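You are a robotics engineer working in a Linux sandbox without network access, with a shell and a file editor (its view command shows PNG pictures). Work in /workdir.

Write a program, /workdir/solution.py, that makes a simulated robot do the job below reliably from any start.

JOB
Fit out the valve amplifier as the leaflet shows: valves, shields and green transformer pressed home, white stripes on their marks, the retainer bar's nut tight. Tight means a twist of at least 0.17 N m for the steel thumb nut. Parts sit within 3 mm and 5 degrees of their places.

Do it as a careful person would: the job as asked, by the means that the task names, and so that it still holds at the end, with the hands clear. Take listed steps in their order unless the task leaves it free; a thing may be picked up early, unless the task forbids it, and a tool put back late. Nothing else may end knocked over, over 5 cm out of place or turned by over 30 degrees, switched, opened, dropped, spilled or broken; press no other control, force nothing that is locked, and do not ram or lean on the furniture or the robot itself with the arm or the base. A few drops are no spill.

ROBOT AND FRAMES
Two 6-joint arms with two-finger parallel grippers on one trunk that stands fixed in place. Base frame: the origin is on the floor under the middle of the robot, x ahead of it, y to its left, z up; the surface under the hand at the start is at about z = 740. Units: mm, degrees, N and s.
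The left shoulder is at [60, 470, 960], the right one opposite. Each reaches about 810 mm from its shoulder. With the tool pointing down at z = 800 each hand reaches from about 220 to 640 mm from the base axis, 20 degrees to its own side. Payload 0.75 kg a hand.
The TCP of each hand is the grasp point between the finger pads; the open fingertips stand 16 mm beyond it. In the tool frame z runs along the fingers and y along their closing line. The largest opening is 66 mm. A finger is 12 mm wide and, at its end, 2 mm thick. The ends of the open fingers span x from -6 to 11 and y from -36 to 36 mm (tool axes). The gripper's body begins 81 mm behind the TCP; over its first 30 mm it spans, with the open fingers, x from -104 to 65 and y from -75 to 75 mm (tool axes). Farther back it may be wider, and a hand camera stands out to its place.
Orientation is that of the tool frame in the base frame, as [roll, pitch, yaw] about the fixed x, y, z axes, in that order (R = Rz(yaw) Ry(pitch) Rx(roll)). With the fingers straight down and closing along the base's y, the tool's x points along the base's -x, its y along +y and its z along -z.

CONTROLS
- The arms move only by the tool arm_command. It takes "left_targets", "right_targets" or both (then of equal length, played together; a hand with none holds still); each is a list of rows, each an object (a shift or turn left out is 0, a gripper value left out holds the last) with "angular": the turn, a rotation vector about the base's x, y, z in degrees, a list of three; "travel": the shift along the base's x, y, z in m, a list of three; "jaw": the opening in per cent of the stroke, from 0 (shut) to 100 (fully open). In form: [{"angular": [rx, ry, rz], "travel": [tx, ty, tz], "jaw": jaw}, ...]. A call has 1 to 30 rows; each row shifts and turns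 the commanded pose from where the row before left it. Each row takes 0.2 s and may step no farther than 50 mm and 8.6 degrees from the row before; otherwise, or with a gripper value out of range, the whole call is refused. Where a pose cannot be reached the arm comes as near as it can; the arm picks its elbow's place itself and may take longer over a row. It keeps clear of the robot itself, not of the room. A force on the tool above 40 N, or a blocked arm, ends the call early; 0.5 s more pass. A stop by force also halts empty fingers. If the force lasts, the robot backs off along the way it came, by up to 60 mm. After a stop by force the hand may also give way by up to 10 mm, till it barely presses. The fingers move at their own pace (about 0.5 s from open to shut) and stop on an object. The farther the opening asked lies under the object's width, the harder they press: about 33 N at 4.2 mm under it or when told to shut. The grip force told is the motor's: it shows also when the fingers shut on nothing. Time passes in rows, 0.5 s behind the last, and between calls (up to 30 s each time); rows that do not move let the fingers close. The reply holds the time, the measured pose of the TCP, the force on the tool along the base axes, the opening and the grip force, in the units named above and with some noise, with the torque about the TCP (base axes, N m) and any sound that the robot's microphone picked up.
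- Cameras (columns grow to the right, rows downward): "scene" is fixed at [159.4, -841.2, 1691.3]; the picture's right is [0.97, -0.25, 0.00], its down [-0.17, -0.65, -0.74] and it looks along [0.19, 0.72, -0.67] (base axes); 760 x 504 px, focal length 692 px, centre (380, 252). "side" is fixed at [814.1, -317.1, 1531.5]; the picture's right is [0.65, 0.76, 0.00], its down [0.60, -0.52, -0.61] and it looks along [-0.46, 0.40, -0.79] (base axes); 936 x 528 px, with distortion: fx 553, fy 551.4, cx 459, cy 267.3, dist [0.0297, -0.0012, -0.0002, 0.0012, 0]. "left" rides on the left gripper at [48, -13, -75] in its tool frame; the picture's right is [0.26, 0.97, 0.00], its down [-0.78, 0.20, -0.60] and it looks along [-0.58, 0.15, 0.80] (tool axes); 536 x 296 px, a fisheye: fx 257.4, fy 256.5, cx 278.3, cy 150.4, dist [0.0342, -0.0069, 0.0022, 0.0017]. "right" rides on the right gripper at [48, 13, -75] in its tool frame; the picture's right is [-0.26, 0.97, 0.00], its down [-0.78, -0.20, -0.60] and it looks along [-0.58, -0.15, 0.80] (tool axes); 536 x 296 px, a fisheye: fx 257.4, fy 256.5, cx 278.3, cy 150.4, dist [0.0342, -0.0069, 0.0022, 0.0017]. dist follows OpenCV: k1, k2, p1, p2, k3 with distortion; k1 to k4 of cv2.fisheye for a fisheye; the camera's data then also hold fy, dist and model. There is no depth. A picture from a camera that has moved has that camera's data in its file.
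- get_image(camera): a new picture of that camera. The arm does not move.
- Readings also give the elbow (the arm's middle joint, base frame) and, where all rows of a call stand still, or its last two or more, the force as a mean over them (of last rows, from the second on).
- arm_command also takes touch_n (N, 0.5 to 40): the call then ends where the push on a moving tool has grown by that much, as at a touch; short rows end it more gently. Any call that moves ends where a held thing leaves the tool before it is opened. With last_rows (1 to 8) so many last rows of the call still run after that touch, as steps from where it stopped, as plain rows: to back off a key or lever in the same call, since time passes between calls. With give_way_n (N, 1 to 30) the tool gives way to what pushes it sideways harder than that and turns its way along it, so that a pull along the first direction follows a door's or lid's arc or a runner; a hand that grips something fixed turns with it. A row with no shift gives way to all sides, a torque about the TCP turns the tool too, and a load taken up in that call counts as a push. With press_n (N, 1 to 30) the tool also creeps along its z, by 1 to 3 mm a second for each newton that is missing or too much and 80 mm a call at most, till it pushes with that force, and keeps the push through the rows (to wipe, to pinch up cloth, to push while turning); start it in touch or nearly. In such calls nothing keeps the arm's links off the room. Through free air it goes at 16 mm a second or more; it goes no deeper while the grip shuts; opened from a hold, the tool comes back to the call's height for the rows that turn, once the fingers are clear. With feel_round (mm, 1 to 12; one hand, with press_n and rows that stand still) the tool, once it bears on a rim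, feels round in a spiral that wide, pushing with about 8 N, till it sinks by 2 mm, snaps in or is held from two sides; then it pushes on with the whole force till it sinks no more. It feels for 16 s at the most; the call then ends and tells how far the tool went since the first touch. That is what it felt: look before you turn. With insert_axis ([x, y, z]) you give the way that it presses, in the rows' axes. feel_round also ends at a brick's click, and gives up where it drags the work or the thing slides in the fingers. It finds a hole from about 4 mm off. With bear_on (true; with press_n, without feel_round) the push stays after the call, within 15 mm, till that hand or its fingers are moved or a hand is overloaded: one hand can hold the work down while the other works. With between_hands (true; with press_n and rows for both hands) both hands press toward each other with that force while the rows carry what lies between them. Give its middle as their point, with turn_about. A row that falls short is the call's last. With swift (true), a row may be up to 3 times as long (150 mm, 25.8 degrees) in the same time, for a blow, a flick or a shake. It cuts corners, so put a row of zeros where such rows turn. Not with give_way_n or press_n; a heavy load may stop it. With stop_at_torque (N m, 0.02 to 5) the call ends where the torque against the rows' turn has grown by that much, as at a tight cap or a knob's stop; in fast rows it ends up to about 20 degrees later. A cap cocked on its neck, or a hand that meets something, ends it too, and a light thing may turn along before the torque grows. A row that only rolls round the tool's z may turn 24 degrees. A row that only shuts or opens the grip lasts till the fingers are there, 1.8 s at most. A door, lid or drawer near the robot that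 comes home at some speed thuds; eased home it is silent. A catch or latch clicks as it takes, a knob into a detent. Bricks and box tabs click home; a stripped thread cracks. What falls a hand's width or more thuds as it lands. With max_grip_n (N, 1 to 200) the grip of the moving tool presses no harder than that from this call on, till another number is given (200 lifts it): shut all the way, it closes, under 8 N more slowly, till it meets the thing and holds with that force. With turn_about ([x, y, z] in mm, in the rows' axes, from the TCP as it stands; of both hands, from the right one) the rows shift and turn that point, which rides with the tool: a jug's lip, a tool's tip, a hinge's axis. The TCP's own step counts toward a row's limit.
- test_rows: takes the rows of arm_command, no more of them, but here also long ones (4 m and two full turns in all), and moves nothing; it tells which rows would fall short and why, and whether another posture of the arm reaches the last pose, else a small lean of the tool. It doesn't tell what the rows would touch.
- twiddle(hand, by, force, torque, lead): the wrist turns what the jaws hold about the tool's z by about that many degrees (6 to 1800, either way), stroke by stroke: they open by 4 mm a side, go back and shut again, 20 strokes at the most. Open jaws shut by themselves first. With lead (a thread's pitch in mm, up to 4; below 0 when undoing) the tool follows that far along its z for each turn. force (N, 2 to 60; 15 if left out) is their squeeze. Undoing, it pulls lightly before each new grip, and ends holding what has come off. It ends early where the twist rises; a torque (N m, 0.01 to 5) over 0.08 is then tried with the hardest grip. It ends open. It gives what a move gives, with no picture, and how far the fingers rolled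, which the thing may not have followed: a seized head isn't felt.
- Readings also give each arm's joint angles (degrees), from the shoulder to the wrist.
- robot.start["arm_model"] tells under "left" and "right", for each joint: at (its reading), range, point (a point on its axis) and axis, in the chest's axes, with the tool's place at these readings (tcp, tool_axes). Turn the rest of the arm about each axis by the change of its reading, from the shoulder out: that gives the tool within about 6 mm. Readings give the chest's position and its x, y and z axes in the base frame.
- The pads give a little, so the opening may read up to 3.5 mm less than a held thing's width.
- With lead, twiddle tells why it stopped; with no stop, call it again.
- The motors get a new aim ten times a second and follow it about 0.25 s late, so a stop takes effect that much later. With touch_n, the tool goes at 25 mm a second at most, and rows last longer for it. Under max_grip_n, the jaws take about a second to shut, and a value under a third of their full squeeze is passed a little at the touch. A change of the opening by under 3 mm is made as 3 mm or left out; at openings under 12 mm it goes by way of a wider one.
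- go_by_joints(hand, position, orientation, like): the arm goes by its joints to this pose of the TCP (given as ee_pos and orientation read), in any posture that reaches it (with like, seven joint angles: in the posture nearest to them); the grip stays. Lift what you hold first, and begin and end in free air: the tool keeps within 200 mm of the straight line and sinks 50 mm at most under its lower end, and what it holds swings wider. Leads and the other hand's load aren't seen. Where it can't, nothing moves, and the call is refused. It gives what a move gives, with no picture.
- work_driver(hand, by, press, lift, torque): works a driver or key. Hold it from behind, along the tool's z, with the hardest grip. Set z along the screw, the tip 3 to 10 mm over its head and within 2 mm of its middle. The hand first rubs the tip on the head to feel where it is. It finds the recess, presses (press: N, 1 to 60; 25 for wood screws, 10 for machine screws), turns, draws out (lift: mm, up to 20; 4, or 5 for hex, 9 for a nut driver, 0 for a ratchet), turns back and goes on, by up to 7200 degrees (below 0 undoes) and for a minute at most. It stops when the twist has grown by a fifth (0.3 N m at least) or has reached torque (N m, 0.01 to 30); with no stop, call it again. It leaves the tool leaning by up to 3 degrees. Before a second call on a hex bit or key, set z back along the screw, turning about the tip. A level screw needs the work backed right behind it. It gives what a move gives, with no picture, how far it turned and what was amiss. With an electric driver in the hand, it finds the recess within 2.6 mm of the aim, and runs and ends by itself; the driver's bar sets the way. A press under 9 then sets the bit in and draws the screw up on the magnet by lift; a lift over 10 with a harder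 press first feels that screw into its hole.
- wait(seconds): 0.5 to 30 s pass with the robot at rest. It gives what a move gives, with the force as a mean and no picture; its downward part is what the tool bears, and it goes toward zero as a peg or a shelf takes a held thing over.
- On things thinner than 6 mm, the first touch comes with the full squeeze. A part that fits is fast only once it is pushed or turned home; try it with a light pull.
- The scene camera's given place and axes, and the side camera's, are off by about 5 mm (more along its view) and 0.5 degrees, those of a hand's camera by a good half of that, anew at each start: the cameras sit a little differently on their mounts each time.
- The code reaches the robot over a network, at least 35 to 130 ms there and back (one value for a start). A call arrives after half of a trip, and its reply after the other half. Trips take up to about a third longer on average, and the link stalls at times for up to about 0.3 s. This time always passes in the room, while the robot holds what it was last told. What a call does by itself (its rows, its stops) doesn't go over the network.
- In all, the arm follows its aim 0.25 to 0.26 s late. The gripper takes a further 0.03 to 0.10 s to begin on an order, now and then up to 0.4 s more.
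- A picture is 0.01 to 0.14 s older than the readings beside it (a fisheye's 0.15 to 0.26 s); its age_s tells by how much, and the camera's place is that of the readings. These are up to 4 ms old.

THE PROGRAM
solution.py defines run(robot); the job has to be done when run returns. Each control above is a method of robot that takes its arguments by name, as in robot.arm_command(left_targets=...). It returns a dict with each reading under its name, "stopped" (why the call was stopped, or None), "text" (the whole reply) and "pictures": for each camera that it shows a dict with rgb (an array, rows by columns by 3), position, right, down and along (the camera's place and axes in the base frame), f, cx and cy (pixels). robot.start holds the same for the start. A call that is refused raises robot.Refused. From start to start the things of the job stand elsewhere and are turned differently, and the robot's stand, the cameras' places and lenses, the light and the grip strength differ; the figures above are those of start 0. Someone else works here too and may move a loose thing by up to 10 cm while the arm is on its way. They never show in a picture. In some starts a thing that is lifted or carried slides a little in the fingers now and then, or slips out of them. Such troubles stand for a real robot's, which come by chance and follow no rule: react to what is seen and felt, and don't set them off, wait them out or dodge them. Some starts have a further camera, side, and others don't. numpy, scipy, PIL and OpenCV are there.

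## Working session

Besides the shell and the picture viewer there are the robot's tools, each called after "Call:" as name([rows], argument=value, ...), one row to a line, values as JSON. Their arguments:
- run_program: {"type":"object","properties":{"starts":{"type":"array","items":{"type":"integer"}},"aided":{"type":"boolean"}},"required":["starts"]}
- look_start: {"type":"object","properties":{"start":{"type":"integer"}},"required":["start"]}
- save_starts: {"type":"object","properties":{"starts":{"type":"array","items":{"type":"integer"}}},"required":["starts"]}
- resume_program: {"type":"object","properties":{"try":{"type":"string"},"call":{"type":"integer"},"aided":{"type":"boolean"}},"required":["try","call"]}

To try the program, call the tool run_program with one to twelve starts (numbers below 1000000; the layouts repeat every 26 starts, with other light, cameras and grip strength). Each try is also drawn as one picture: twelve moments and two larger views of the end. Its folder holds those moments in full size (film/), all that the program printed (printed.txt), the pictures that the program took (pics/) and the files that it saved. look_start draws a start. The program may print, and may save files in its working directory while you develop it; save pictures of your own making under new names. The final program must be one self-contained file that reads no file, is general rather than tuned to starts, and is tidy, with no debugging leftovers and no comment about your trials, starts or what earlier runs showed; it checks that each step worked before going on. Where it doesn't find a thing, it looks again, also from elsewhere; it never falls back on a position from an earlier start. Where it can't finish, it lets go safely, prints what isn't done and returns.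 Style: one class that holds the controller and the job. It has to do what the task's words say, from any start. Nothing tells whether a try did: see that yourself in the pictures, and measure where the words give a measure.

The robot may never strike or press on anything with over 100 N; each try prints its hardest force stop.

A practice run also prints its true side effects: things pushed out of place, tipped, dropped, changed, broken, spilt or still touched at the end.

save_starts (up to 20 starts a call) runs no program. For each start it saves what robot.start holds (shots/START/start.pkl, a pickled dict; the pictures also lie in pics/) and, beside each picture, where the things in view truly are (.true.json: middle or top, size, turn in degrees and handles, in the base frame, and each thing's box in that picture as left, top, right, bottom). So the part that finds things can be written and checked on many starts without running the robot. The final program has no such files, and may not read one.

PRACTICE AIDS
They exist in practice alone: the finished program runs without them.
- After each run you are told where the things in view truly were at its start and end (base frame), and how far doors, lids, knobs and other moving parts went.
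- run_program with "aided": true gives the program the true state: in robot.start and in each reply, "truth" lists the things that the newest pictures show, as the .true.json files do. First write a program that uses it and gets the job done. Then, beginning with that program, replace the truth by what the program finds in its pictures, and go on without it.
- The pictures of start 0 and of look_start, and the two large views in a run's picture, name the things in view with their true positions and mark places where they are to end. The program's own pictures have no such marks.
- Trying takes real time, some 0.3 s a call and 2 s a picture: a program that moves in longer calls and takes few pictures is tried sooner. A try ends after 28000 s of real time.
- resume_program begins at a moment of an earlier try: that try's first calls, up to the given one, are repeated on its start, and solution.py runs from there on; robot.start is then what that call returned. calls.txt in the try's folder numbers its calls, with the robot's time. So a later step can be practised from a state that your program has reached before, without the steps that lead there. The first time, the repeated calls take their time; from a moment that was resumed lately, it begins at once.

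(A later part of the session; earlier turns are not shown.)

```bash
cd /workdir; ls; wc -l src/*; cat dev/build.py; cat src/00_head.py src/05_init.py
```

```text
dev
pics
runs
shots
solution.py
src
src_047
src_052
src_053
start0
   152 src/00_head.py
    10 src/05_init.py
   346 src/10_arm.py
   170 src/20_see.py
   207 src/30_amp.py
   256 src/35_parts.py
   121 src/40_survey.py
    95 src/50_plan.py
   211 src/60_grasp.py
   288 src/70_handle.py
   232 src/75_fit.py
    99 src/80_job.py
     2 src/99_run.py
  2189 total
import glob,sys,os
root=os.path.dirname(os.path.abspath(__file__))+'/..'
def core(): return ''.join(open(f).read() for f in sorted(glob.glob(root+'/src/[0-8]*.py')))
if __name__=='__main__':
    tail=open(root+'/dev/harness.py').read()+''.join(open(f).read() for f in sys.argv[1:]) if len(sys.argv)>1 else open(root+'/src/99_run.py').read()
    open(root+'/solution.py','w').write(core().rstrip()+'\n\n\n'+tail)
    compile(open(root+'/solution.py').read(),'solution.py','exec')
"""Fits out the valve amplifier with two soft arms and their hand cameras.

Lengths are in mm, angles in degrees.  The arms are calibrated on the amplifier
itself, and all places are kept in that calibrated frame.
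"""
import re
from types import SimpleNamespace as Record

import cv2
import numpy as np
from scipy import ndimage
from scipy.spatial.transform import Rotation

SIDES = ("left", "right")
UP = np.array([0.0, 0.0, 1.0])
TABLE = 740.0

# The arms: link lengths, joint ranges, friction band (half, degrees), stiffness (N m a degree),
# sag (degrees for each m of the hand's lever) and the middle of the pads in the tool frame.
UPPER_ARM, FOREARM, HAND, ELBOW_BEND = 305.94, 300.0, 200.0, 11.31
JOINT_LOW = np.array([-165.0, -95.0, 20.0, -160.0, 7.0, -163.0])
JOINT_HIGH = np.array([165.0, 69.3, 168.0, 160.0, 118.0, 163.0])
FRICTION = np.array([0.14, 1.07, 0.41, 0.17, 0.18, 0.17])
STIFFNESS = np.array([2.5, 2.6, 6.0, 0.6, 0.8, 0.5])
RUN_UP = np.array([0.6, 0.0, 0.0, 1.2, 1.2, 0.0])
FELT, SHOULDER_ZERO = np.array([False, True, True, False, False, False]), 0.3
SAG = np.array([0.0, 2.06, 0.57, 3.0, 2.6, 0.0])
PAD = np.array([3.0, 0.0, 6.0])
STROKE = 66.0
# The front and the top of the beam that carries the arms.
BEAM_FRONT, BEAM_TOP = 184.0, 840.0

# Outline of a fingertip as its camera sees it, in tool axes, y from the pad.
FINGER_OUTLINE = np.array([[13.7, 14.45, -12.0], [7.7, 3.45, 16.0], [7.7, 0.0, 16.0], [-1.5, 0.0, 16.0], [-14.6, 3.6, -20.0]])
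# Cross sections of a finger: z, x from and to, y from and to.
FINGER_SECTIONS = np.array([[16, -2, 10, 0, 2], [0, -8, 12, 1, 8], [-20, -17, 17, 3, 18], [-45, -27, 29, 5, 25], [-66, -20, 20, 6, 25]], float)
# The rest of the hand as boxes: x, y and z from and to.
HAND_BOXES = np.array([(-20, 20, -76, 76, -95, -68), (-38, 20, -27, 27, -130, -95), (-112, -55, -30, 30, -130, -90),
                       (-55, -38, -20, 20, -130, -105), (20, 62, -24, 24, -92, -70), (-30, 30, -30, 30, -215, -130)], float)

# The amplifier in its own frame: x along the rows of sockets, the marks point to -y.
DECK, DECK_HALF, RIM = 790.0, np.array([111.7, 74.5]), 802.0
SOCKETS = {"green": [(80.0, -41.0)], "large": [(74.0, 41.0), (0.0, 41.0)], "small": [(26.0, -41.0), (-26.0, -41.0), (-78.0, -41.0)]}
RINGS = {"green": (9.8, 17.5), "large": (9.8, 17.5), "small": (6.3, 11.7)}
POST, POST_SHOULDER, POST_TOP = (37.0, 41.0), 884.0, 905.0
PITCH, NUT_RUN, TIGHT = 1.0, 6.0, 0.28
MAINS, MAINS_HALF, MAINS_TOP = (-77.0, 41.0), (31.0, 28.0), 850.0

# The parts: radius, height, where the pads may take them (along the heading, above the foot),
# how far along the fingers, and the height of the foot at home.
SHAPES = {
    "small": Record(radius=10.4, height=56.0, grips=[(0, 27), (0, 35), (0, 43)], depth=6.0, home=795.5),
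    "large": Record(radius=16.5, height=95.0, grips=[(0, 44), (0, 59), (0, 74)], depth=6.0, home=791.5),
    "green": Record(radius=16.5, height=61.0, grips=[(0, 30), (0, 42), (0, 54)], depth=6.0, home=791.5),
    "shield": Record(radius=14.0, height=66.0, grips=[(0, 32), (0, 45), (0, 58)], depth=6.0, home=790.0),
    "bar": Record(radius=17.0, height=8.0, grips=[(-36, 5), (-45, 5), (36, 5)], depth=12.0, home=POST_SHOULDER),
    "nut": Record(radius=12.0, height=14.0, grips=[(0, 11.0)], depth=12.0, home=POST_SHOULDER + 8.0),
}
NAMES = {"small": "small valve", "large": "large valve", "green": "green transformer", "shield": "shield", "bar": "retainer bar", "nut": "thumb nut"}
COUNTS = {"green": 1, "large": 2, "small": 3, "shield": 3, "bar": 1, "nut": 1}
STAGES = {"green": 0, "large": 0, "small": 0, "shield": 1, "bar": 2, "nut": 3}
BAR_HALF, BAY_HALF, SMALL_MIDDLE = 56.0, 215.0, 27.0
FIELD_LOW, FIELD_STEP, FIELD_SIZE = np.array([200.0, -640.0, TABLE]), 6.0, (100, 210, 28)
LEANS, TURN_STEP, OPENING = np.arange(-145.0, 146.0, 5.0), 7.5, 11.0
# Doubt about where a stripe is, in degrees: good enough to carry the part, to press it, and a mere guess.
SURE, FAIR, GUESS = 2.3, 6.0, 45.0
# The parts that are turned in their seats, and by how much at the least.
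TURNED = {"green": SURE, "large": SURE, "nut": 90.0}


class Trouble(Exception):
    """A step did not work out; the message says which."""


def spin(axis, angle):
    """Rotation matrix about the x (0), y (1) or z (2) axis; angle may be an array."""
    angle = np.radians(angle)
    i, j = (axis + 1) % 3, (axis + 2) % 3
    matrix = np.zeros(np.shape(angle) + (3, 3))
    matrix[..., axis, axis] = 1.0
    matrix[..., i, i] = matrix[..., j, j] = np.cos(angle)
    matrix[..., j, i] = np.sin(angle)
    matrix[..., i, j] = -np.sin(angle)
    return matrix


def twist(vector):
    return cv2.Rodrigues(np.radians(np.asarray(vector, float)))[0]


def untwist(matrix):
    return Rotation.from_matrix(matrix).as_rotvec(degrees=True)


def attitude(heading, lean):
    """Tool axes with the fingers level with each other, pointing `lean` away from straight down."""
    return spin(2, heading) @ spin(1, -np.asarray(lean, float)) @ np.diag([-1.0, 1.0, -1.0])


def wrap(angle):
    return (angle + 180.0) % 360.0 - 180.0


def unit(vectors):
    return vectors / (np.linalg.norm(vectors, axis=-1, keepdims=True) + 1e-12)


def bearing(vector):
    return np.degrees(np.arctan2(vector[..., 1], vector[..., 0]))


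def compass(angle):
    angle = np.radians(angle)
    return np.stack([np.cos(angle), np.sin(angle), np.zeros_like(angle)], -1)


def rings(*circles, at=0.0):
    """Points on level circles, each given by its radius and height."""
    return np.vstack([radius * compass(np.arange(0.0, 360.0, 7.5)) + (at, 0.0, z) for radius, z in circles])


def slab(half_x, half_y, *heights):
    return np.array([(x, y, z) for x in (-half_x, half_x) for y in (-half_y, half_y) for z in heights])


# How the things look, as convex pieces: points, the layer that is higher inside, edge points, slack in mm.
# Glass and mirrors have edges of either sign; a valve's cap comes first, as it hides what lies behind it.
LOOKS = {
    "small": [(rings((10.1, 44.0), (7.5, 50.0), (1.5, 52.8)), "edge", 32, 0.1), (rings((10.4, 7.0), (10.4, 44.0)), "edge", 40, 0.1),
              (rings((6.0, 15.0), (6.0, 39.0)), "edge", 28, 1.0), (rings((6.0, 15.0), (6.0, 39.0)), "-light", 16, 1.0),
              (rings((4.5, 51.4), (1.5, 52.8)), "-edge", 16, 3.0)],
    "large": [(rings(*((15.5 * np.cos(a), 79.0 + 15.5 * np.sin(a)) for a in np.linspace(0.0, 1.5, 9))), "edge", 32, 0.1),
              (rings((15.8, 33.0), (15.8, 79.0)), "edge", 32, 0.1), (rings((9.5, 31.0), (9.5, 79.0)), "-light", 16, 2.0),
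              (rings((16.5, 11.0), (16.5, 31.0)), "-light", 24, 0.1), (rings((16.5, 11.0), (16.5, 31.0)), "edge", 24, 0.1)],
    "green": [(rings((16.5, 11.0), (16.5, 61.0)), "green", 48, 0.1)],
    "shield": [(rings((13.8, 0.0), (13.8, 64.5), (12.3, 66.0)), "any", 32, 0.2), (rings((12.3, 66.0)), "any", 16, 0.2), (rings((5.65, 66.0)), "-light", 24, 0.0)],
    "nut": [(rings((12.0, 4.0), (12.0, 14.0)), "any", 20, 0.3), (rings((11.7, 14.0)), "any", 16, 0.3), (rings((3.0, 14.0)), "-light", 16, 0.1)],
    "bar": [(slab(BAR_HALF, 17.0, 0.0, 8.0), "warm", 48, 0.1), (rings((13.0, 8.0), at=-37.0), "any", 12, 0.1),
            (rings((13.0, 8.0), at=37.0), "any", 12, 0.1), (rings((3.3, 8.0)), "-light", 8, 0.1)],
    "rack": [(slab(105.0, 55.0, 0.0, 22.0), "warm", 64, 0.5)],
}
# The stripes on the keyed parts: radii, heights, degrees to clear ground beside them, and how squarely they must be seen.
STRIPES = {"large": [(16.7, np.linspace(14.0, 28.0, 6), 13, 0.4), (16.0, np.linspace(48.0, 72.0, 6), 11, 0.9)],
           "green": [(16.7, np.linspace(20.0, 56.0, 6), 13, 0.4), (np.linspace(9.0, 14.0, 6), 61.0, 22, 0.35)]}
# What gives a thing away: the height of a spot on its axis, a layer, its least value there, and the step of the search.
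TELLTALES = {"small": (33.0, "-light", 0.17, 2.5), "large": (22.0, "-light", 0.25, 3.0), "green": (40.0, "green", 0.25, 4.0),
             "shield": (66.0, "-light", 0.3, 2.5), "nut": (14.0, "-light", 0.2, 1.5), "bar": (8.0, "warm", 0.4, 4.0), "rack": (22.0, "warm", 0.55, 8.0)}


class Fitter:
    """The controller and the job."""

    def __init__(self, robot):
        self.robot = robot
        self.arms = {side: self.make_arm(side) for side in SIDES}
        self.body, self.outlines = self.body_cloud(), {}
        self.amp, self.sightings = None, []
        self.middle, self.front, self.near, self.back = 0.0, 240.0, 330.0, 700.0
        self.parts, self.fixtures, self.field = [], [], np.full(FIELD_SIZE, 99.0, np.float32)
        self.lost, self.rounds, self.pops, self.failures = [], 0, [], {}
        self.take_readings(robot.start)
```

```bash
cd /workdir; cat src/10_arm.py
```

```text
    # ---------------------------------------------------------------- kinematics

    def make_arm(self, side):
        sign = -1.0 if side == "left" else 1.0
        return Record(side=side, sign=sign, shoulder=np.array([60.0, -470.0 * sign, 960.0]), error=np.zeros(15), mount=None, tips=[],
                      joints=None, aim=None, slid=np.zeros(6), gap=STROKE, holds=None, view=None, amp=None, grey=np.full(3, 140.0, np.float32))

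    @staticmethod
    def forward(arm, joints):
        """Tool place and axes, and a point and the axis of each joint."""
        axes, place, points, directions = np.eye(3), arm.shoulder, [], []
        links = ((0, 0, 0), (60.0, 0, 300.0), (0, 0, FOREARM), (0, 0, 0), (0, 0, 0), (0, 0, HAND))
        for angle, axis, link in zip(joints, (2, 1, 1, 2, 1, 2), links):
            sign = arm.sign if axis == 2 else 1.0
            points.append(place)
            directions.append(sign * axes[:, axis])
            axes = axes @ spin(axis, sign * angle)
            place = place + axes @ link
        return place, axes, np.array(points), np.array(directions)

    @staticmethod
    def inverse(arm, place, axes, near=None):
        """Joint angles for one tool pose or many, with the wrist turned as `near` has it, and the stretch."""
        wrist = place - axes[..., 2] * HAND - arm.shoulder
        stretch = np.linalg.norm(wrist, axis=-1)
        span = np.minimum(stretch, UPPER_ARM + FOREARM - 0.01)
        lift = np.degrees(np.arccos((UPPER_ARM ** 2 + span ** 2 - FOREARM ** 2) / (2 * UPPER_ARM * span)))
        bend = np.degrees(np.arccos((span ** 2 - UPPER_ARM ** 2 - FOREARM ** 2) / (2 * UPPER_ARM * FOREARM)))
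        shoulder = np.degrees(np.arccos(wrist[..., 2] / stretch)) - lift - ELBOW_BEND
        elbow = bend + ELBOW_BEND
        rest = np.swapaxes(spin(2, bearing(wrist)) @ spin(1, shoulder + elbow), -1, -2) @ axes
        roll = arm.sign * bearing(rest[..., 2])
        pitch = np.degrees(np.arccos(np.clip(rest[..., 2, 2], -1, 1)))
        turn = arm.sign * np.degrees(np.arctan2(rest[..., 2, 1], -rest[..., 2, 0]))
        flip = np.abs(wrap(roll - (0.0 if near is None else near[3]))) > (135.0 if near is None else 90.0)
        joints = [arm.sign * bearing(wrist), shoulder, elbow, wrap(roll + 180 * flip), np.where(flip, -pitch, pitch), wrap(turn + 180 * flip)]
        return np.stack(joints, -1), stretch

    def levers(self, arm, joints):
        """How far the weight of the hand bears on the shoulder, elbow and wrist, in m beyond the usual."""
        place, _, points, directions = self.forward(arm, joints)
        lever = -np.cross(directions, place - points)[:, 2] / 1000.0
        return lever[[1, 2, 4]] - (0.55, 0.35, 0.08)

    def offsets(self, arm, joints):
        """What the joints truly stand at, less what they read."""
        offsets = arm.error[:6].copy()
        offsets[[1, 2, 4]] += arm.error[6:9] * self.levers(arm, joints)
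        return offsets

    def tool_pose(self, arm, joints=None):
        joints = arm.joints if joints is None else joints
        return self.forward(arm, joints + self.offsets(arm, joints))[:2]

    def joints_for(self, arm, place, axes, near=None):
        joints = self.inverse(arm, place, axes, near)[0]
        return joints - self.offsets(arm, joints - arm.error[:6])

    # ---------------------------------------------------------------- motion

    def take_readings(self, reply):
        for arm in self.arms.values():
            read = np.delete(np.array(reply[arm.side + "_joint angles"], float), 2)
            axes = Rotation.from_euler("xyz", reply[arm.side + "_orientation"], degrees=True).as_matrix()
            fine = self.inverse(arm, np.array(reply[arm.side + "_ee_pos"], float), axes, read)[0]
            arm.joints = fine if np.abs(fine - read).max() < 2.0 else read
            arm.gap = reply[arm.side + "_gripper_width"]
            arm.aim = arm.joints if arm.aim is None else arm.aim
        self.reply = reply

    def commanded(self, arm, aim):
        """The pose to ask for, so that the joints aim at these angles in spite of their sag."""
        place, axes, points, directions = self.forward(arm, aim)
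        sag = -SAG * np.cross(directions, place - 80.0 * axes[:, 2] - points)[:, 2] / 1000.0
        sag[1] -= 1.78 * np.cross(directions[1], points[2] - points[1])[2] / 1000.0
        return self.forward(arm, aim - sag)[:2]

    def send(self, arm, aims, jaw=None, rest=0, **options):
        """Carries the motors' aim through these joint angles; tells why the arm stopped early, if so."""
        rows, aim = [], arm.aim
        before = self.commanded(arm, aim)
        for aim in aims:
            after = self.commanded(arm, aim)
            shift, turn = after[0] - before[0], untwist(after[1] @ before[1].T)
            parts = int(max(np.linalg.norm(shift) / 49.0, np.linalg.norm(turn) / 8.5)) + 1
            rows += [{"travel": (shift / parts / 1000.0).tolist(), "angular": (turn / parts).tolist()} for _ in range(parts)]
            before, arm.slid = after, np.zeros(6)
        rows += [{"travel": [0.0, 0.0, 0.0]} for _ in range(rest)]
        if jaw is not None:
            rows[0]["jaw"] = float(np.clip(100.0 * jaw / STROKE, 0.0, 100.0))
        for first in range(0, len(rows), 30):
            self.take_readings(self.robot.arm_command(**{arm.side + "_targets": rows[first:first + 30]}, **options))
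            self.listen(arm)
            short = max(map(float, re.findall(r"short by ([\d.]+) mm", self.reply["text"])), default=0.0)
            if self.reply["stopped"] or short > 4.0:
                arm.aim = arm.joints
                return self.reply["stopped"] or "out of reach"
        arm.aim = aim
        return None

    def listen(self, arm):
        """Keeps account by ear: a pop casts doubt on the fitted parts near the hand; a snap takes that back, or else tells that the held part is home."""
        for sound in re.findall("snap|pop", " ".join(re.findall("heard.*", self.reply["text"]))):
            if sound == "pop":
                place, axes = self.tool_pose(arm)
                hand = place + np.vstack([self.finger_cloud(arm.gap), self.body, *([arm.holds.cloud] if arm.holds else [])]) @ axes.T
                fitted = [part for part in self.parts if (part.home or part.others is not None) and STAGES[part.kind] < 2 and not self.cover_of(part)]
                near = self.by_distance(hand, fitted, 14.0)
                self.pops.append([(part, part.home, part.others) for part in near[:1]])
                self.suspect(near)
            elif self.pops:
                for part, home, others in self.pops.pop():
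                    part.home, part.others = home, others
            elif arm.holds and arm.holds.seat:
                arm.holds.home, arm.holds.others = arm.holds.seat, None

    def by_distance(self, points, parts, most):
        """The parts that come this close to some points, the nearest first."""
        gaps = [self.distance(points, [part.solid]).min() for part in parts]
        return [parts[index] for index in np.argsort(gaps) if gaps[index] < most]

    @staticmethod
    def suspect(parts):
        """Has the first of these parts pressed again; the others follow if it turns out to be still in."""
        if parts:
            parts[0].home, parts[0].others = None, parts[1:]

    def cover_of(self, part):
        """The shield that is fast over a small valve, if any."""
        shields = (other for other in self.parts if other.kind == "shield" and (other.home or other.others is not None))
        return next((shield for shield in shields if part.kind == "small" and shield.seat == part.seat), None)

    def follow(self, arm, path, **options):
        """Moves through these joint angles in free air, leading each joint by its friction."""
        self.feel_trail(arm)
        start = last = arm.joints
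        lead = np.where((arm.slid != 0) & ~FELT, arm.slid, np.clip(arm.aim - start, -FRICTION, FRICTION))
        arm.aim, aims = np.where(FELT | bool(arm.holds and arm.holds.seat), arm.aim, start + lead), []
        for joints in path:
            moves = np.abs(joints - last) > (0.02, 0.06, 0.06, 0.06, 0.06, 0.1)
            lead = np.where(moves, np.sign(joints - last) * FRICTION, lead)
            last = np.where(moves, joints, last)
            aims.append(last + lead)
        stopped = self.send(arm, aims, **options)
        if stopped:
            raise Trouble(f"the {arm.side} arm was stopped: {stopped}")
        arm.slid = lead * ((np.abs(arm.joints - start) > 0.3) & (np.sign(arm.joints - start) == np.sign(lead)))

    def straight(self, arm, place, axes, step=20.0, start=None):
        """Joint angles along a straight line of the tool."""
        joints = arm.joints if start is None else start
        here, now = self.tool_pose(arm, joints)
        turn = untwist(axes @ now.T)
        count = int(max(np.linalg.norm(place - here) / step, np.linalg.norm(turn) / 6.0)) + 1
        path = []
        for share in np.arange(1, count + 1) / count:
            joints = self.joints_for(arm, here + share * (place - here), twist(share * turn) @ now, joints)
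            path.append(joints)
        return path

    def swing(self, arm, goal, start=None):
        """Joint angles from here to a goal, all joints together, easing in and out."""
        start = arm.joints if start is None else start
        way = np.linalg.norm(self.forward(arm, goal)[0] - self.forward(arm, start)[0])
        count = int(max(way / 35.0, np.max(np.abs(goal - start) / (5, 5, 7, 10, 7, 9)))) + 2
        shares = np.arange(1, count + 1) / count
        return [start + (goal - start) * share for share in shares - 0.06 * np.sin(2 * np.pi * shares)]

    def move(self, arm, place, axes, step=20.0, **options):
        self.follow(arm, self.straight(arm, place, axes, step), **options)

    def spot(self, arm, point=PAD):
        """Where a point of the tool frame is now."""
        place, axes = self.tool_pose(arm)
        return place + axes @ point

    def slopes(self, arm, spot):
        """How far a spot that rides with the hand goes for a degree of each joint."""
        _, _, points, directions = self.forward(arm, arm.joints + self.offsets(arm, arm.joints))
        return np.radians(np.cross(directions, spot - points).T)

    def fine_change(self, arm, spot, shift):
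        """Joint changes that shift a spot a little, with the sticky elbow held still."""
        slopes = self.slopes(arm, spot) * (1, 1, 0, 1, 1, 0)
        return np.linalg.solve(slopes.T @ slopes + np.diag([0.05, 0.05, 1, 0.2, 0.05, 1]), slopes.T @ shift)

    def held_up(self, arm):
        self.relax(arm)
        return Trouble(f"the {arm.side} hand is held up by something")

    def settle(self, arm, point, goal, within=1.2, height=1.8):
        """Brings a point of the tool frame to rest near a goal in free air."""
        before = np.inf
        for attempt in range(5):
            place, axes = self.tool_pose(arm)
            miss = goal - place - axes @ point
            if np.hypot(*miss[:2]) < within + 0.2 * attempt and abs(miss[2]) < height + 0.2 * attempt:
                return
            if np.linalg.norm(miss) > max(11.0, 0.7 * before):
                raise self.held_up(arm)
            before = np.linalg.norm(miss) if np.linalg.norm(miss) > 5.0 else np.inf
            if np.isfinite(before):
                self.move(arm, place + miss, axes, 8.0, rest=2)
            else:
                self.follow(arm, [arm.joints + self.fine_change(arm, goal, miss * (0.8, 0.8, abs(miss[2]) > 0.7 * height))], rest=1)

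    def aim_over(self, arm, point, goal):
        """Brings a point to where the shoulder alone leads it down to a goal; as the joints stick, each try takes a run-up."""
        aim = np.where(RUN_UP > 0, arm.joints + FRICTION, arm.aim)
        for attempt in range(9):
            here = self.spot(arm, point)
            slopes = self.slopes(arm, here)
            level = np.eye(3) - np.outer(slopes[:, 1], UP) / slopes[2, 1]
            miss, slopes = level @ (goal - here), level @ slopes * (RUN_UP > 0)
            if np.linalg.norm(miss) < 0.6 + 0.07 * attempt:
                return
            if attempt > 2 and np.linalg.norm(miss) > 5.5:
                raise self.held_up(arm)
            change = np.linalg.solve(slopes.T @ slopes + np.diag([0.5, 1, 1, 0.2, 0.1, 1]), slopes.T @ miss)
            aim = aim + change * (0.5 if attempt else 0.8)
            self.send(arm, [aim - RUN_UP * share for share in (1.0, 0.5, 0.0)], rest=1)

    def set_jaw(self, arm, gap, rest=3):
        self.send(arm, [], jaw=gap, rest=rest)

    # ---------------------------------------------------------------- touch

    def strain(self, arm, spot, force):
        """How far the joints give when the arm pushes down on a spot with this force."""
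        return np.degrees(self.slopes(arm, spot)).T @ (-UP * force) / 1000.0 / STIFFNESS

    def bearing_on(self, arm, spot, joints, force):
        """The aim at which the arm, held at these angles, pushes down on a spot with this force."""
        return joints + self.strain(arm, spot, force) + FRICTION * (0, 1, 0, 0, 0, 0)

    def relax(self, arm, push=0.0):
        """Takes the strain off the arm, but for this share of the shoulder's friction, downward."""
        self.feel_trail(arm)
        aim = arm.joints + push * FRICTION * np.eye(6)[1]
        if np.abs(aim - arm.aim).max() > 0.1:
            self.send(arm, [aim], rest=1)

    def lower(self, arm, point, goal, axes):
        """Lets a point of the hand down to just over a goal in stages; tells whether nothing held it up."""
        while self.spot(arm, point)[2] > goal[2] + 5.0:
            stage = np.append(goal[:2], max(self.spot(arm, point)[2] - 15.0, goal[2] + 2.5))
            self.move(arm, stage - axes @ point, axes, 6.0, rest=2)
            if self.spot(arm, point)[2] > stage[2] + 5.0 and self.touch_down(arm, point, stage + 3.0 * UP) > 2.0:
                self.relax(arm)
                return False
        return True

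    def feel_trail(self, arm):
        """Blends what their torques tell of the shoulder's and the elbow's aim into what is believed of it."""
        place, axes, points, directions = self.forward(arm, arm.joints)
        mean = None if self.reply.get("stopped") else self.reply.get(arm.side + "_mean force")
        force = np.array(mean or self.reply[arm.side + "_force"], float)
        torques = self.reply[arm.side + "_torque"] + np.cross(place - HAND * axes[:, 2] - points, force) / 1000.0
        news = arm.joints - np.sum(torques * directions, axis=1) / STIFFNESS - arm.aim
        bend = news[2] - 0.7 * np.clip(news[2], -0.4, 0.4)
        lift = news[1] + SHOULDER_ZERO + 0.5 * bend
        arm.aim = arm.aim + (0.0, 0.45 * np.clip(lift, -0.5, 0.5) + lift - np.clip(lift, -0.9, 0.9) - 0.5 * bend, bend, 0.0, 0.0, 0.0)

    def touch_down(self, arm, point, goal, steer=True):
        """Lets a point of the hand sink toward a goal with a light push at most; gives the height that is left."""
        step, sinking = 5.0, 2.0
        for _ in range(12):
            here = self.spot(arm, point)
            if here[2] < goal[2] + 0.5:
                break
            self.feel_trail(arm)
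            change = np.eye(6)[1] * (step - sinking * steer) / -self.slopes(arm, here)[2, 1]
            change += steer * self.fine_change(arm, here, np.append(np.clip(goal - here, -1.5, 1.5)[:2], -sinking))
            self.send(arm, [np.where(np.abs(change) > 0.02, arm.joints + change + np.sign(change) * FRICTION, arm.aim)], rest=2)
            sunk = here[2] - self.spot(arm, point)[2]
            if sunk < 0.8 and step > 5.0:
                break
            step, sinking = (5.0, min(0.7 * sunk, 4.0)) if sunk > 0.8 else (9.0, 0.5)
        return self.spot(arm, point)[2] - goal[2]

    def seek(self, arm, point, goal, widest):
        """Slides a lightly pressed point round a goal in a widening spiral; tells whether it dropped."""
        here = self.spot(arm, point)
        base, bias = arm.joints + self.fine_change(arm, here, (goal - here) * (1, 1, 0) - 2.0 * UP), np.zeros(3)
        for first in range(1, int(10 * widest) - 8, 2):
            steps = np.arange(first, first + 2.0)
            spots = (0.8 + 0.1 * steps)[:, None] * compass(30.0 * steps)
            changes = [self.fine_change(arm, here, spot + bias) for spot in spots]
            self.send(arm, [self.bearing_on(arm, here, base + change + 0.8 * np.sign(change) * FRICTION * (1, 0, 0, 1, 1, 0), 2.0) for change in changes])
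            if self.spot(arm, point)[2] < here[2] - 1.8:
                self.relax(arm, 1.0)
                return True
            bias = np.clip(bias + 0.25 * (goal + spots[-1] - self.spot(arm, point)) * (1, 1, 0), -3.0, 3.0)
        return False

    def hop(self, arm, point, goal):
        """Lets a point sink past a goal; from a rim it is lifted and set down on the likeliest spot not yet tried. Tells whether it got by."""
        cells, target, still = goal + self.grid(*[np.arange(-2.4, 2.5, 0.3)] * 2, 0.0), goal, 0
        chance = np.exp(-0.7 * np.sum((cells - goal) ** 2, axis=-1))
        for _ in range(64):
            here = self.spot(arm, point)
            if here[2] < goal[2] - 4.5:
                return True
            if still == 2:
                chance *= 1.0 - 0.8 * np.exp(-2.0 * np.sum((cells - here)[..., :2] ** 2, axis=-1))
                target = cells.reshape(-1, 3)[ndimage.gaussian_filter(chance, 1.0).argmax()]
            self.feel_trail(arm)
            miss, rise = (target - here) * (1, 1, 0) * (still != 1), 2.0 if still == 2 else -4.0
            aim = arm.aim + self.fine_change(arm, here, 0.6 * miss / max(np.linalg.norm(miss), 1.0))
            aim[1] = arm.joints[1] + rise / self.slopes(arm, here)[2, 1] - np.sign(rise) * FRICTION[1]
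            self.send(arm, [aim], rest=2)
            still = 0 if self.spot(arm, point)[2] < here[2] - 0.6 else (still + 1) % 3
        return False

    def sink(self, arm, point, level):
        self.touch_down(arm, point, np.append(self.spot(arm, point)[:2], level))

    def land(self, arm, point, mouth, depth, enough):
        """Feels a point of the held part into a mouth, also before and behind it, which the camera tells worst; tells whether it sank enough."""
        ahead, rim = compass(bearing(self.tool_pose(arm)[1][:, 1]) - 90.0), mouth[2]
        for attempt, offset in enumerate((0.0, -3.0, 3.0, 0.0, -5.5, 5.5)):
            if attempt:
                place, axes = self.tool_pose(arm)
                self.move(arm, place + (rim + 5.0 - self.spot(arm, point)[2]) * UP, axes, 6.0, rest=2)
            goal = np.append((mouth + offset * ahead)[:2], rim)
            self.aim_over(arm, point, goal)
            self.touch_down(arm, point, goal - 3.5 * UP, False)
            rim = max(rim, self.spot(arm, point)[2])
            if self.spot(arm, point)[2] < rim - 2.6:
                self.sink(arm, point, rim - depth)
            if self.spot(arm, point)[2] > rim - enough and self.seek(arm, point, goal, 2.4):
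                self.sink(arm, point, rim - depth)
            if self.spot(arm, point)[2] < rim - enough:
                return True
        return False

    def press(self, arm, home):
        """Pushes the held part straight down ever harder, till it is heard to be home, begins to lean, or no more is allowed."""
        base, part = arm.joints, arm.holds
        start = self.spot(arm, part.inside[0])
        for force in (6.0, 10.0, 13.0, 16.0, 19.0, 22.0, 25.0, 28.0):
            place = self.spot(arm, part.inside[0])
            if part.home or place[2] < home[2] - 7.0 or np.hypot(*(place - start)[:2]) > 2.6 or self.send(arm, [self.bearing_on(arm, home, base, force)], rest=2):
                break
        if not part.home:
            self.relax(arm, 0.8)
```

```bash
cd /workdir; cat src/70_handle.py
```

```text
    # ---------------------------------------------------------------- taking, holding and letting go

    def put_at(self, part, foot, frame):
        part.foot, part.frame, part.solid = foot, frame, self.solid_of(part.kind, foot, frame)

    @staticmethod
    def hand_for(part, foot, frame):
        """The tool pose that puts a held part at this pose."""
        axes = frame @ part.inside[1].T
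        return foot - axes @ part.inside[0], axes

    def held_pose(self, arm, inside=None):
        place, axes = self.tool_pose(arm)
        foot, frame = inside or arm.holds.inside
        return place + axes @ foot, axes @ frame

    def hold_as(self, arm, foot, frame):
        """Notes where the held part is in the hand."""
        part, (place, axes) = arm.holds, self.tool_pose(arm)
        part.inside = ((foot - place) @ axes, axes.T @ frame)
        part.cloud = part.inside[0] + self.cloud_of(part.kind) @ part.inside[1].T

    def past_load(self, view):
        """The view with the held part blanked out."""
        mask = self.open_area(view)
        if view.arm.holds:
            corners = self.project(view, view.arm.holds.cloud, self.mounted(view.arm, view.mount))
            hull = cv2.convexHull(np.rint(np.clip(corners, -2000, 2000)).astype(np.int32))
            cv2.polylines(cv2.fillConvexPoly(mask, hull, 0.0), [hull], True, 0.0, 9)
        return Record(**{**vars(view), "layers": {**view.layers, "open": mask}})

    def best_view(self, arm, places, axes, worth, points, solids):
        """Of some tool poses, the clear one that shows most of these points and is worth most besides."""
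        view, camera = self.past_load(Record(**{**vars(arm.view), "gap": arm.gap})), self.mounted(arm)
        seen = self.sample(cv2.erode(view.layers["open"], np.ones((13, 13)), borderValue=0), self.project(view, (points - places[:, None]) @ axes, camera))
        joints, stretch = self.inverse(arm, places, axes)
        worth = worth - 9.0 * ((stretch > 599.0) | (joints[:, 4] < 9.0) | np.any((joints < JOINT_LOW) | (joints > JOINT_HIGH), axis=1))
        best = np.argsort(-np.minimum(seen.mean(1), 0.95) - worth)[:1500]
        eyes = np.repeat(places[best] + axes[best] @ camera[0], len(points), axis=0)
        seen[best] *= self.in_sight(eyes, np.tile(points, (len(best), 1)), solids).reshape(len(best), -1)
        score = np.minimum(seen.mean(1), 0.95) + worth
        best = best[np.argsort(-score[best])[:200]]
        room = self.clearance(arm, places[best], axes[best], arm.gap, self.solids(arm.holds), arm.holds and arm.holds.cloud)
        score = score[best] - 0.05 * np.maximum(10.0 - room, 0.0) - 2.0 * (room < 3.0)
        best = best[score.argmax()]
        return Record(arm=arm, score=score.max(), joints=self.joints_for(arm, places[best], axes[best]))

    def vantage(self, arm, place, axes, points, solids, aside=0.0):
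        """Joint angles near a tool pose, and no lower, from which the camera sees most of these points; `aside` asks for a view from the side."""
        ways = np.meshgrid(np.arange(-30.0, 151.0, 15.0), np.arange(-60.0, 61.0, 20.0), np.arange(0.0, 61.0, 20.0), np.arange(0.0, 37.0, 12.0))
        ways = np.stack(ways, -1).reshape(-1, 4)
        places, axes = place + ways[:, :3] @ spin(2, bearing(axes[:, 1]) + 90.0).T, axes @ spin(1, ways[:, 3])
        worth = aside * np.abs(ways[:, 1]) / (90.0 + np.abs(ways[:, 0])) - np.linalg.norm(ways * (1, 1, 1, 2.5), axis=1) / 500.0
        return self.best_view(arm, places, axes, worth, points, solids).joints

    def lookout(self, part):
        """The best view, for either free hand, of the side of a part on which its stripe is thought to be."""
        ways = np.meshgrid(np.arange(-75.0, 76.0, 15.0), np.arange(33.0, 70.0, 9.0), (130.0, 165.0, 200.0), np.arange(0.0, 360.0, 22.5), np.arange(-15.0, 61.0, 15.0))
        turn, rise, far, heading, lean = (way.ravel() for way in ways)
        stripe, solids, views = np.outer(STRIPES[part.kind][0][1], UP) + (17.0, 0.0, 0.0), self.solids(part), []
        points = part.foot + np.vstack([stripe, stripe, rings((24.0, 30.0), (24.0, 60.0))[::8], rings((45.0, 12.0))[::8]]) @ part.frame.T
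        eyes, axes = part.foot + 35.0 * UP + far[:, None] * (part.frame @ spin(2, turn) @ spin(1, -rise))[..., 0], attitude(heading, lean)
        worth = 0.5 * np.cos(np.radians(turn)) - far / 700.0 - np.abs(lean - 20.0) / 600.0 - rise / 300.0
        for arm in (arm for arm in self.arms.values() if not arm.holds):
            places = eyes - axes @ self.mounted(arm)[0]
            cramped = self.room(np.stack([eyes, places, places - 110.0 * axes[..., 2], places - HAND * axes[..., 2]]), self.solids()).min(0) < 22.0
            views.append(self.best_view(arm, places, axes, worth - cramped - np.linalg.norm(eyes - self.spot(arm), axis=1) / 3000.0, points, solids))
        return max(views, key=lambda view: view.score)

    def confirm(self, part, views, steps):
        """Corrects the pose of a loose part by close views; tells whether it shows there."""
        solids, lying, depth = self.solids(part), self.lies(part), 2.0 if len(views) > 1 else 0.5
        level = SHAPES[part.kind].radius - TELLTALES[part.kind][0] * part.frame[2, 2] if lying else 12.0 * (part.foot[2] > TABLE + 6.0)
        spread = (4, 4, depth, 2, 2, 6) if lying else (5, 5, depth, 0.5, 0.5, 5 if part.kind == "bar" else 0.01)
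        fit = self.refine(views, part.kind, np.append(part.foot[:2], TABLE + level), part.frame, 1.5, steps, spread, solids[solids[:, 6] > TABLE + 20.0], part.sense)
        part.score = fit.score
        if part.score > 0.45:
            part.sense = fit.sense
            self.put_at(part, fit.foot, fit.frame)
        return part.score > 0.45

    def forget(self, part, place):
        self.parts = [other for other in self.parts if other is not part]
        self.lost.append(place)

    def locate(self, part, views):
        """Corrects the pose of a part that is about to be taken; a seated one goes with the amplifier."""
        axis = part.frame[:, 2]
        if part.seat:
            self.sight_again(views)
            amp = views[0].arm.amp
            self.put_at(part, np.append(self.on_amp(*part.seat, DECK, amp)[:2], part.foot[2]), amp[1] @ spin(2, bearing(amp[1].T @ part.frame[:, 0])))
        elif not self.confirm(part, views, 5 if len(views) == 1 else 3) and len(views) == 1:
            self.forget(part, part.foot)
            raise Trouble(f"a {NAMES[part.kind]} is not where it was")
        elif axis @ part.frame[:, 2] < 0.0:
            raise Trouble(f"a {NAMES[part.kind]} lies the other way round")

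    def take(self, move):
        """Finds a part again from close by and grips it."""
        part, arm, move.part.merit = move.part, move.arm, move.merit
        part.inside = part.planned = ((part.foot - move.place) @ move.axes, move.axes.T @ part.frame)
        self.set_jaw(arm, self.opening_for(arm, part, move.place, move.axes), 1)
        points = part.foot + self.cloud_of(part.kind) @ part.frame.T
        self.travel(arm, self.vantage(arm, np.append(move.place[:2], part.solid[6] + 28.0), move.axes, points, self.solids(part), 0.3), rest=2)
        views, arm.amp = [self.look(arm)], self.amp
        self.locate(part, views)
        self.reach_for(arm, part)
        views.append(self.look(arm))
        self.locate(part, views)
        self.read_stripe(part, views)
        self.clasp(arm, part)
        self.pops = []

    def lift(self, arm):
        """Lifts the held part off whatever it stands on or in."""
        part = arm.holds
        height = self.tool_pose(arm)[0][2] + (70.0 if part.seat and part.kind == "shield" else 35.0)
        part.seat = None
        self.move(arm, *self.raised(arm, arm.joints, height, 602.0), 10.0, rest=1)
        part.home, part.others, self.pops = None, None, []
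        self.inspect(arm)

    def reach_for(self, arm, part):
        """Brings the open fingers down on both sides of a part."""
        pad = np.array([PAD[0], 0.0, self.depth_for(part)])
        place, axes = self.hand_for(part, part.foot, part.frame)
        above = self.raised(arm, self.joints_for(arm, place, axes), part.solid[6] + 28.0, 602.0)[0]
        self.travel(arm, self.joints_for(arm, above, axes), rest=1)
        self.settle(arm, pad, above + axes @ pad, 2.0, 8.0)
        if not self.lower(arm, pad, place + axes @ pad, axes):
            raise Trouble(f"the fingers met something over a {NAMES[part.kind]}")
        self.settle(arm, pad, place + axes @ pad, 1.5, 2.5)

    def clasp(self, arm, part):
        """Shuts the fingers on a part, which they bring into the middle and square to themselves."""
        place, axes = self.hand_for(part, part.foot, part.frame)
        self.settle(arm, PAD, place + axes @ PAD)
        self.set_jaw(arm, 0.0)
        if abs(arm.gap - 2.0 * SHAPES[part.kind].radius + 1.0) > 3.5:
            if arm.gap < 5.0:
                self.forget(part, part.foot)
            self.set_jaw(arm, 2.0 * SHAPES[part.kind].radius + OPENING + 3.0)
            raise Trouble(f"the fingers did not close on the {NAMES[part.kind]}")
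        place, axes = self.tool_pose(arm)
        across = axes[:, 1] @ part.frame * ((0, 1, 0) if part.kind == "bar" else (1, 1, 0))
        turn = twist(np.degrees(np.cross(part.frame @ unit(across), axes[:, 1])))
        foot = place + turn @ (part.foot - place)
        arm.holds = part
        self.hold_as(arm, foot - ((foot - place) @ axes[:, 1]) * axes[:, 1], turn @ part.frame)
        part.gripped, part.doubt = part.inside, np.hypot(part.doubt, 1.0)

    def inspect(self, arm, carried=True):
        """Looks at the held part and corrects how it sits in the fingers, also after a slip."""
        part, view = arm.holds, self.look(arm)
        if arm.gap < 2.0 * SHAPES[part.kind].radius - 9.0:
            arm.holds = None
            self.forget(part, view.tool[0])
            raise Trouble(f"the {NAMES[part.kind]} slipped out of the fingers")
        foot, frame = self.held_pose(arm, part.gripped)
        basis = np.column_stack([np.cross(view.tool[1][:, 1], frame[:, 2]), view.tool[1][:, 1], frame[:, 2]])
        pad = view.tool[0] + view.tool[1] @ PAD
        spread = (1.0, 1.0, 1.5, 1.5, 3.0, 1.5) if part.kind == "bar" else (0.5, 1.5, 1.5, 1.5, 0.3, 0.01)
        fit = self.fit([view], part.kind, foot, frame, spread, (5, 3, 2), (pad - foot) @ frame, None, basis)
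        if carried:
            slips = np.stack(np.meshgrid(np.arange(-6.0, 6.1, 1.5), np.arange(-15.0, 6.1, 1.5), np.arange(-18.0, 18.1, 3.0)), -1).reshape(-1, 3)
            turns = basis @ spin(1, slips[:, 2]) @ basis.T
            feet, frames = pad + turns @ (foot - pad) + slips[:, :2] @ basis[:, ::2].T, turns @ frame
            size = np.linalg.norm(slips * (4.0, 1.0, 0.5 if part.kind == "bar" else 2.5), axis=1)
            best = np.argmax(self.match([view], part.kind, feet, frames, 1.5, ()) - 0.008 * size)
            slid = self.fit([view], part.kind, feet[best], frames[best], spread, (5, 3, 2), (pad - foot) @ frame, None, basis)
            if slid.share > max(fit.share + 0.125, 0.5) and slid.score > fit.score + 0.2:
                self.hold_as(arm, slid.foot, slid.frame)
                part.gripped, fit = part.inside, slid
        if fit.share > 0.4:
            self.hold_as(arm, fit.foot, fit.frame)
        self.put_at(part, *self.held_pose(arm))
        return view

    def read_stripe(self, part, views):
        """Turns a keyed part's first axis toward its stripe as the views show it, or else toward the side that was seen least."""
        if part.kind not in STRIPES:
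            return
        total, weight = self.stripe_signs(views, part.kind, part.foot, part.frame, self.solids(part))
        score = ndimage.gaussian_filter1d(total / (weight + 0.5), 2.0, mode="wrap")
        near = score.argmax() + np.arange(-10, 11)
        part.looked = part.looked + ndimage.minimum_filter1d(weight, 21, mode="wrap")
        if score.max() > 0.04 and weight[near % 360].min() > 0.3:
            angle = wrap(np.average(near, weights=np.maximum(score[near % 360] - 0.5 * score.max(), 0.0)))
            eye = (views[-1].place - part.foot) @ part.frame
            doubt = np.hypot(0.9, 5.0 * np.sin(np.radians(bearing(eye) - angle))) + 3.0 * (len(views) > 2)
            if abs(angle) < 12.0 + 3.0 * doubt * (part.doubt < FAIR < 2.0 * doubt):
                angle, doubt = angle / (1.0 + (doubt / part.doubt) ** 2), min(doubt, part.doubt)
            elif part.doubt < FAIR and part.looked[0] < 0.3:
                return
            part.looked, part.doubt = np.zeros(360), doubt
        elif part.doubt >= GUESS or part.doubt > SURE and part.looked[0] > 1.5:
            angle = np.argmax(ndimage.gaussian_filter1d(np.exp(-2.0 * part.looked), 30.0, mode="wrap"))
            part.looked, part.doubt = np.roll(part.looked, -angle), GUESS
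        else:
            return
        turn = spin(2, angle)
        part.frame = part.frame @ turn
        part.inside, part.gripped = ((foot, frame @ turn) for foot, frame in (part.inside, part.gripped))

    def view_stripe(self, part):
        """Reads the stripe of a standing part with a free hand, if one can get a view of it; gives the hand."""
        view = self.lookout(part)
        arm, arm.amp = view.arm, self.amp
        if view.score > 0.0:
            self.travel(arm, view.joints, rest=3)
            views = [self.look(arm)]
            self.locate(part, views)
            if part.seat:
                fit = self.fit(views, part.kind, part.foot, part.frame, (2.0, 2.0, 1.5, 1.0, 1.0, 0.01), (4, 2, 2), TELLTALES[part.kind][0], self.solids(part))
                self.put_at(part, fit.foot, fit.frame)
            self.read_stripe(part, views)
        return arm

    def seek_stripe(self, part):
        """Looks for the stripe of a keyed part from up to three sides, as long as that tells anything new."""
        for _ in range(3):
            before = part.frame
            if part.doubt < SURE or self.lies(part):
                return
            self.view_stripe(part)
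            if part.frame[:, 0] @ before[:, 0] > 0.95:
                return

    def best_turn(self, arm, foot, frame, free=True):
        """Axes for the held part at a place that suit the hand: any turn of `frame`, the nearer the better for a stripe."""
        part = arm.holds
        turns = np.arange(-180.0, 180.0, 180.0 if part.kind == "bar" else TURN_STEP)
        frames = frame @ spin(2, turns)
        places, axes = self.hand_for(part, foot, frames)
        merit = self.rate(arm, part.kind, foot, frame, places, axes, self.solids(part))
        if part.kind in TURNED and not free:
            merit = self.with_leeway(merit, np.abs(turns) + part.doubt)
        if part.kind in STRIPES:
            merit = merit - 0.012 * np.abs(turns)
        return frames[merit.argmax()], merit.max()

    def opening_for(self, arm, part, place, axes):
        """How wide the fingers may open round a part at this tool pose."""
        gaps, solids = np.minimum(2.0 * SHAPES[part.kind].radius + np.arange(8.0, 25.0, 2.0), STROKE), self.solids(part)
        rooms = [self.room(place + self.finger_cloud(gap) @ axes.T, solids).min() for gap in gaps]
        return gaps[np.argmax(np.minimum(rooms, (gaps - gaps[0]) / 2.0 + 4.0) + 0.01 * gaps)]

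    def release(self, arm):
        """Opens the fingers without a jerk and lifts them clear of the part."""
        part = arm.holds
        self.relax(arm, 0.8)
        self.set_jaw(arm, self.opening_for(arm, part, *self.tool_pose(arm)), 2)
        arm.holds = None
        self.rise(arm, part.solid[6] + 30.0)

    def rise(self, arm, height):
        self.move(arm, *self.raised(arm, arm.joints, height, 602.0), 10.0)

    def set_down(self, arm, spot, frame):
        """Puts the held part on the bench."""
        part = arm.holds
        unread = part.kind in STRIPES and part.doubt > FAIR and frame[2, 2] > 0.7
        frame = self.best_turn(arm, spot, spin(2, 180.0) if unread else frame)[0]
        self.travel(arm, self.joints_for(arm, *self.hand_for(part, spot + 22.0 * UP, frame)), rest=2)
        self.inspect(arm)
        self.move(arm, *self.hand_for(part, spot + 7.0 * UP, frame), 6.0, rest=2)
        left = self.touch_down(arm, part.inside[0], spot - 12.0 * UP)
        if left < 2.0:
            self.near = max(self.near, spot[0] + 35.0)
            raise Trouble("the bench does not reach this far")
        if left > 20.5:
            self.fixtures.append(np.array([*spot[:2], 0.0, 0.0, 0.0, 10.0, TABLE + 5.0]))
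            self.lost.append(spot)
            raise self.held_up(arm)
        foot = self.held_pose(arm)[0]
        self.put_at(part, np.append(foot[:2], np.clip(foot[2], spot[2] - 3.0, spot[2] + 3.0)), frame)
        part.moves, part.tried, part.doubt = part.moves + 1, [], np.hypot(part.doubt, 2.0)
        self.release(arm)

    def put_away(self, arm):
        """Puts the held part on the free spot that suits the hand best."""
        part = arm.holds
        poses = [pose for spot in self.free_spots(part, 8) for lying in {False, self.lies(part)} for pose in self.resting_poses(part, spot, lying)]
        if not poses:
            raise Trouble("there is no free spot on the bench")
        self.set_down(arm, *max(poses, key=lambda pose: self.best_turn(arm, *pose)[1] + 6.0 * pose[1][2, 2]))
```

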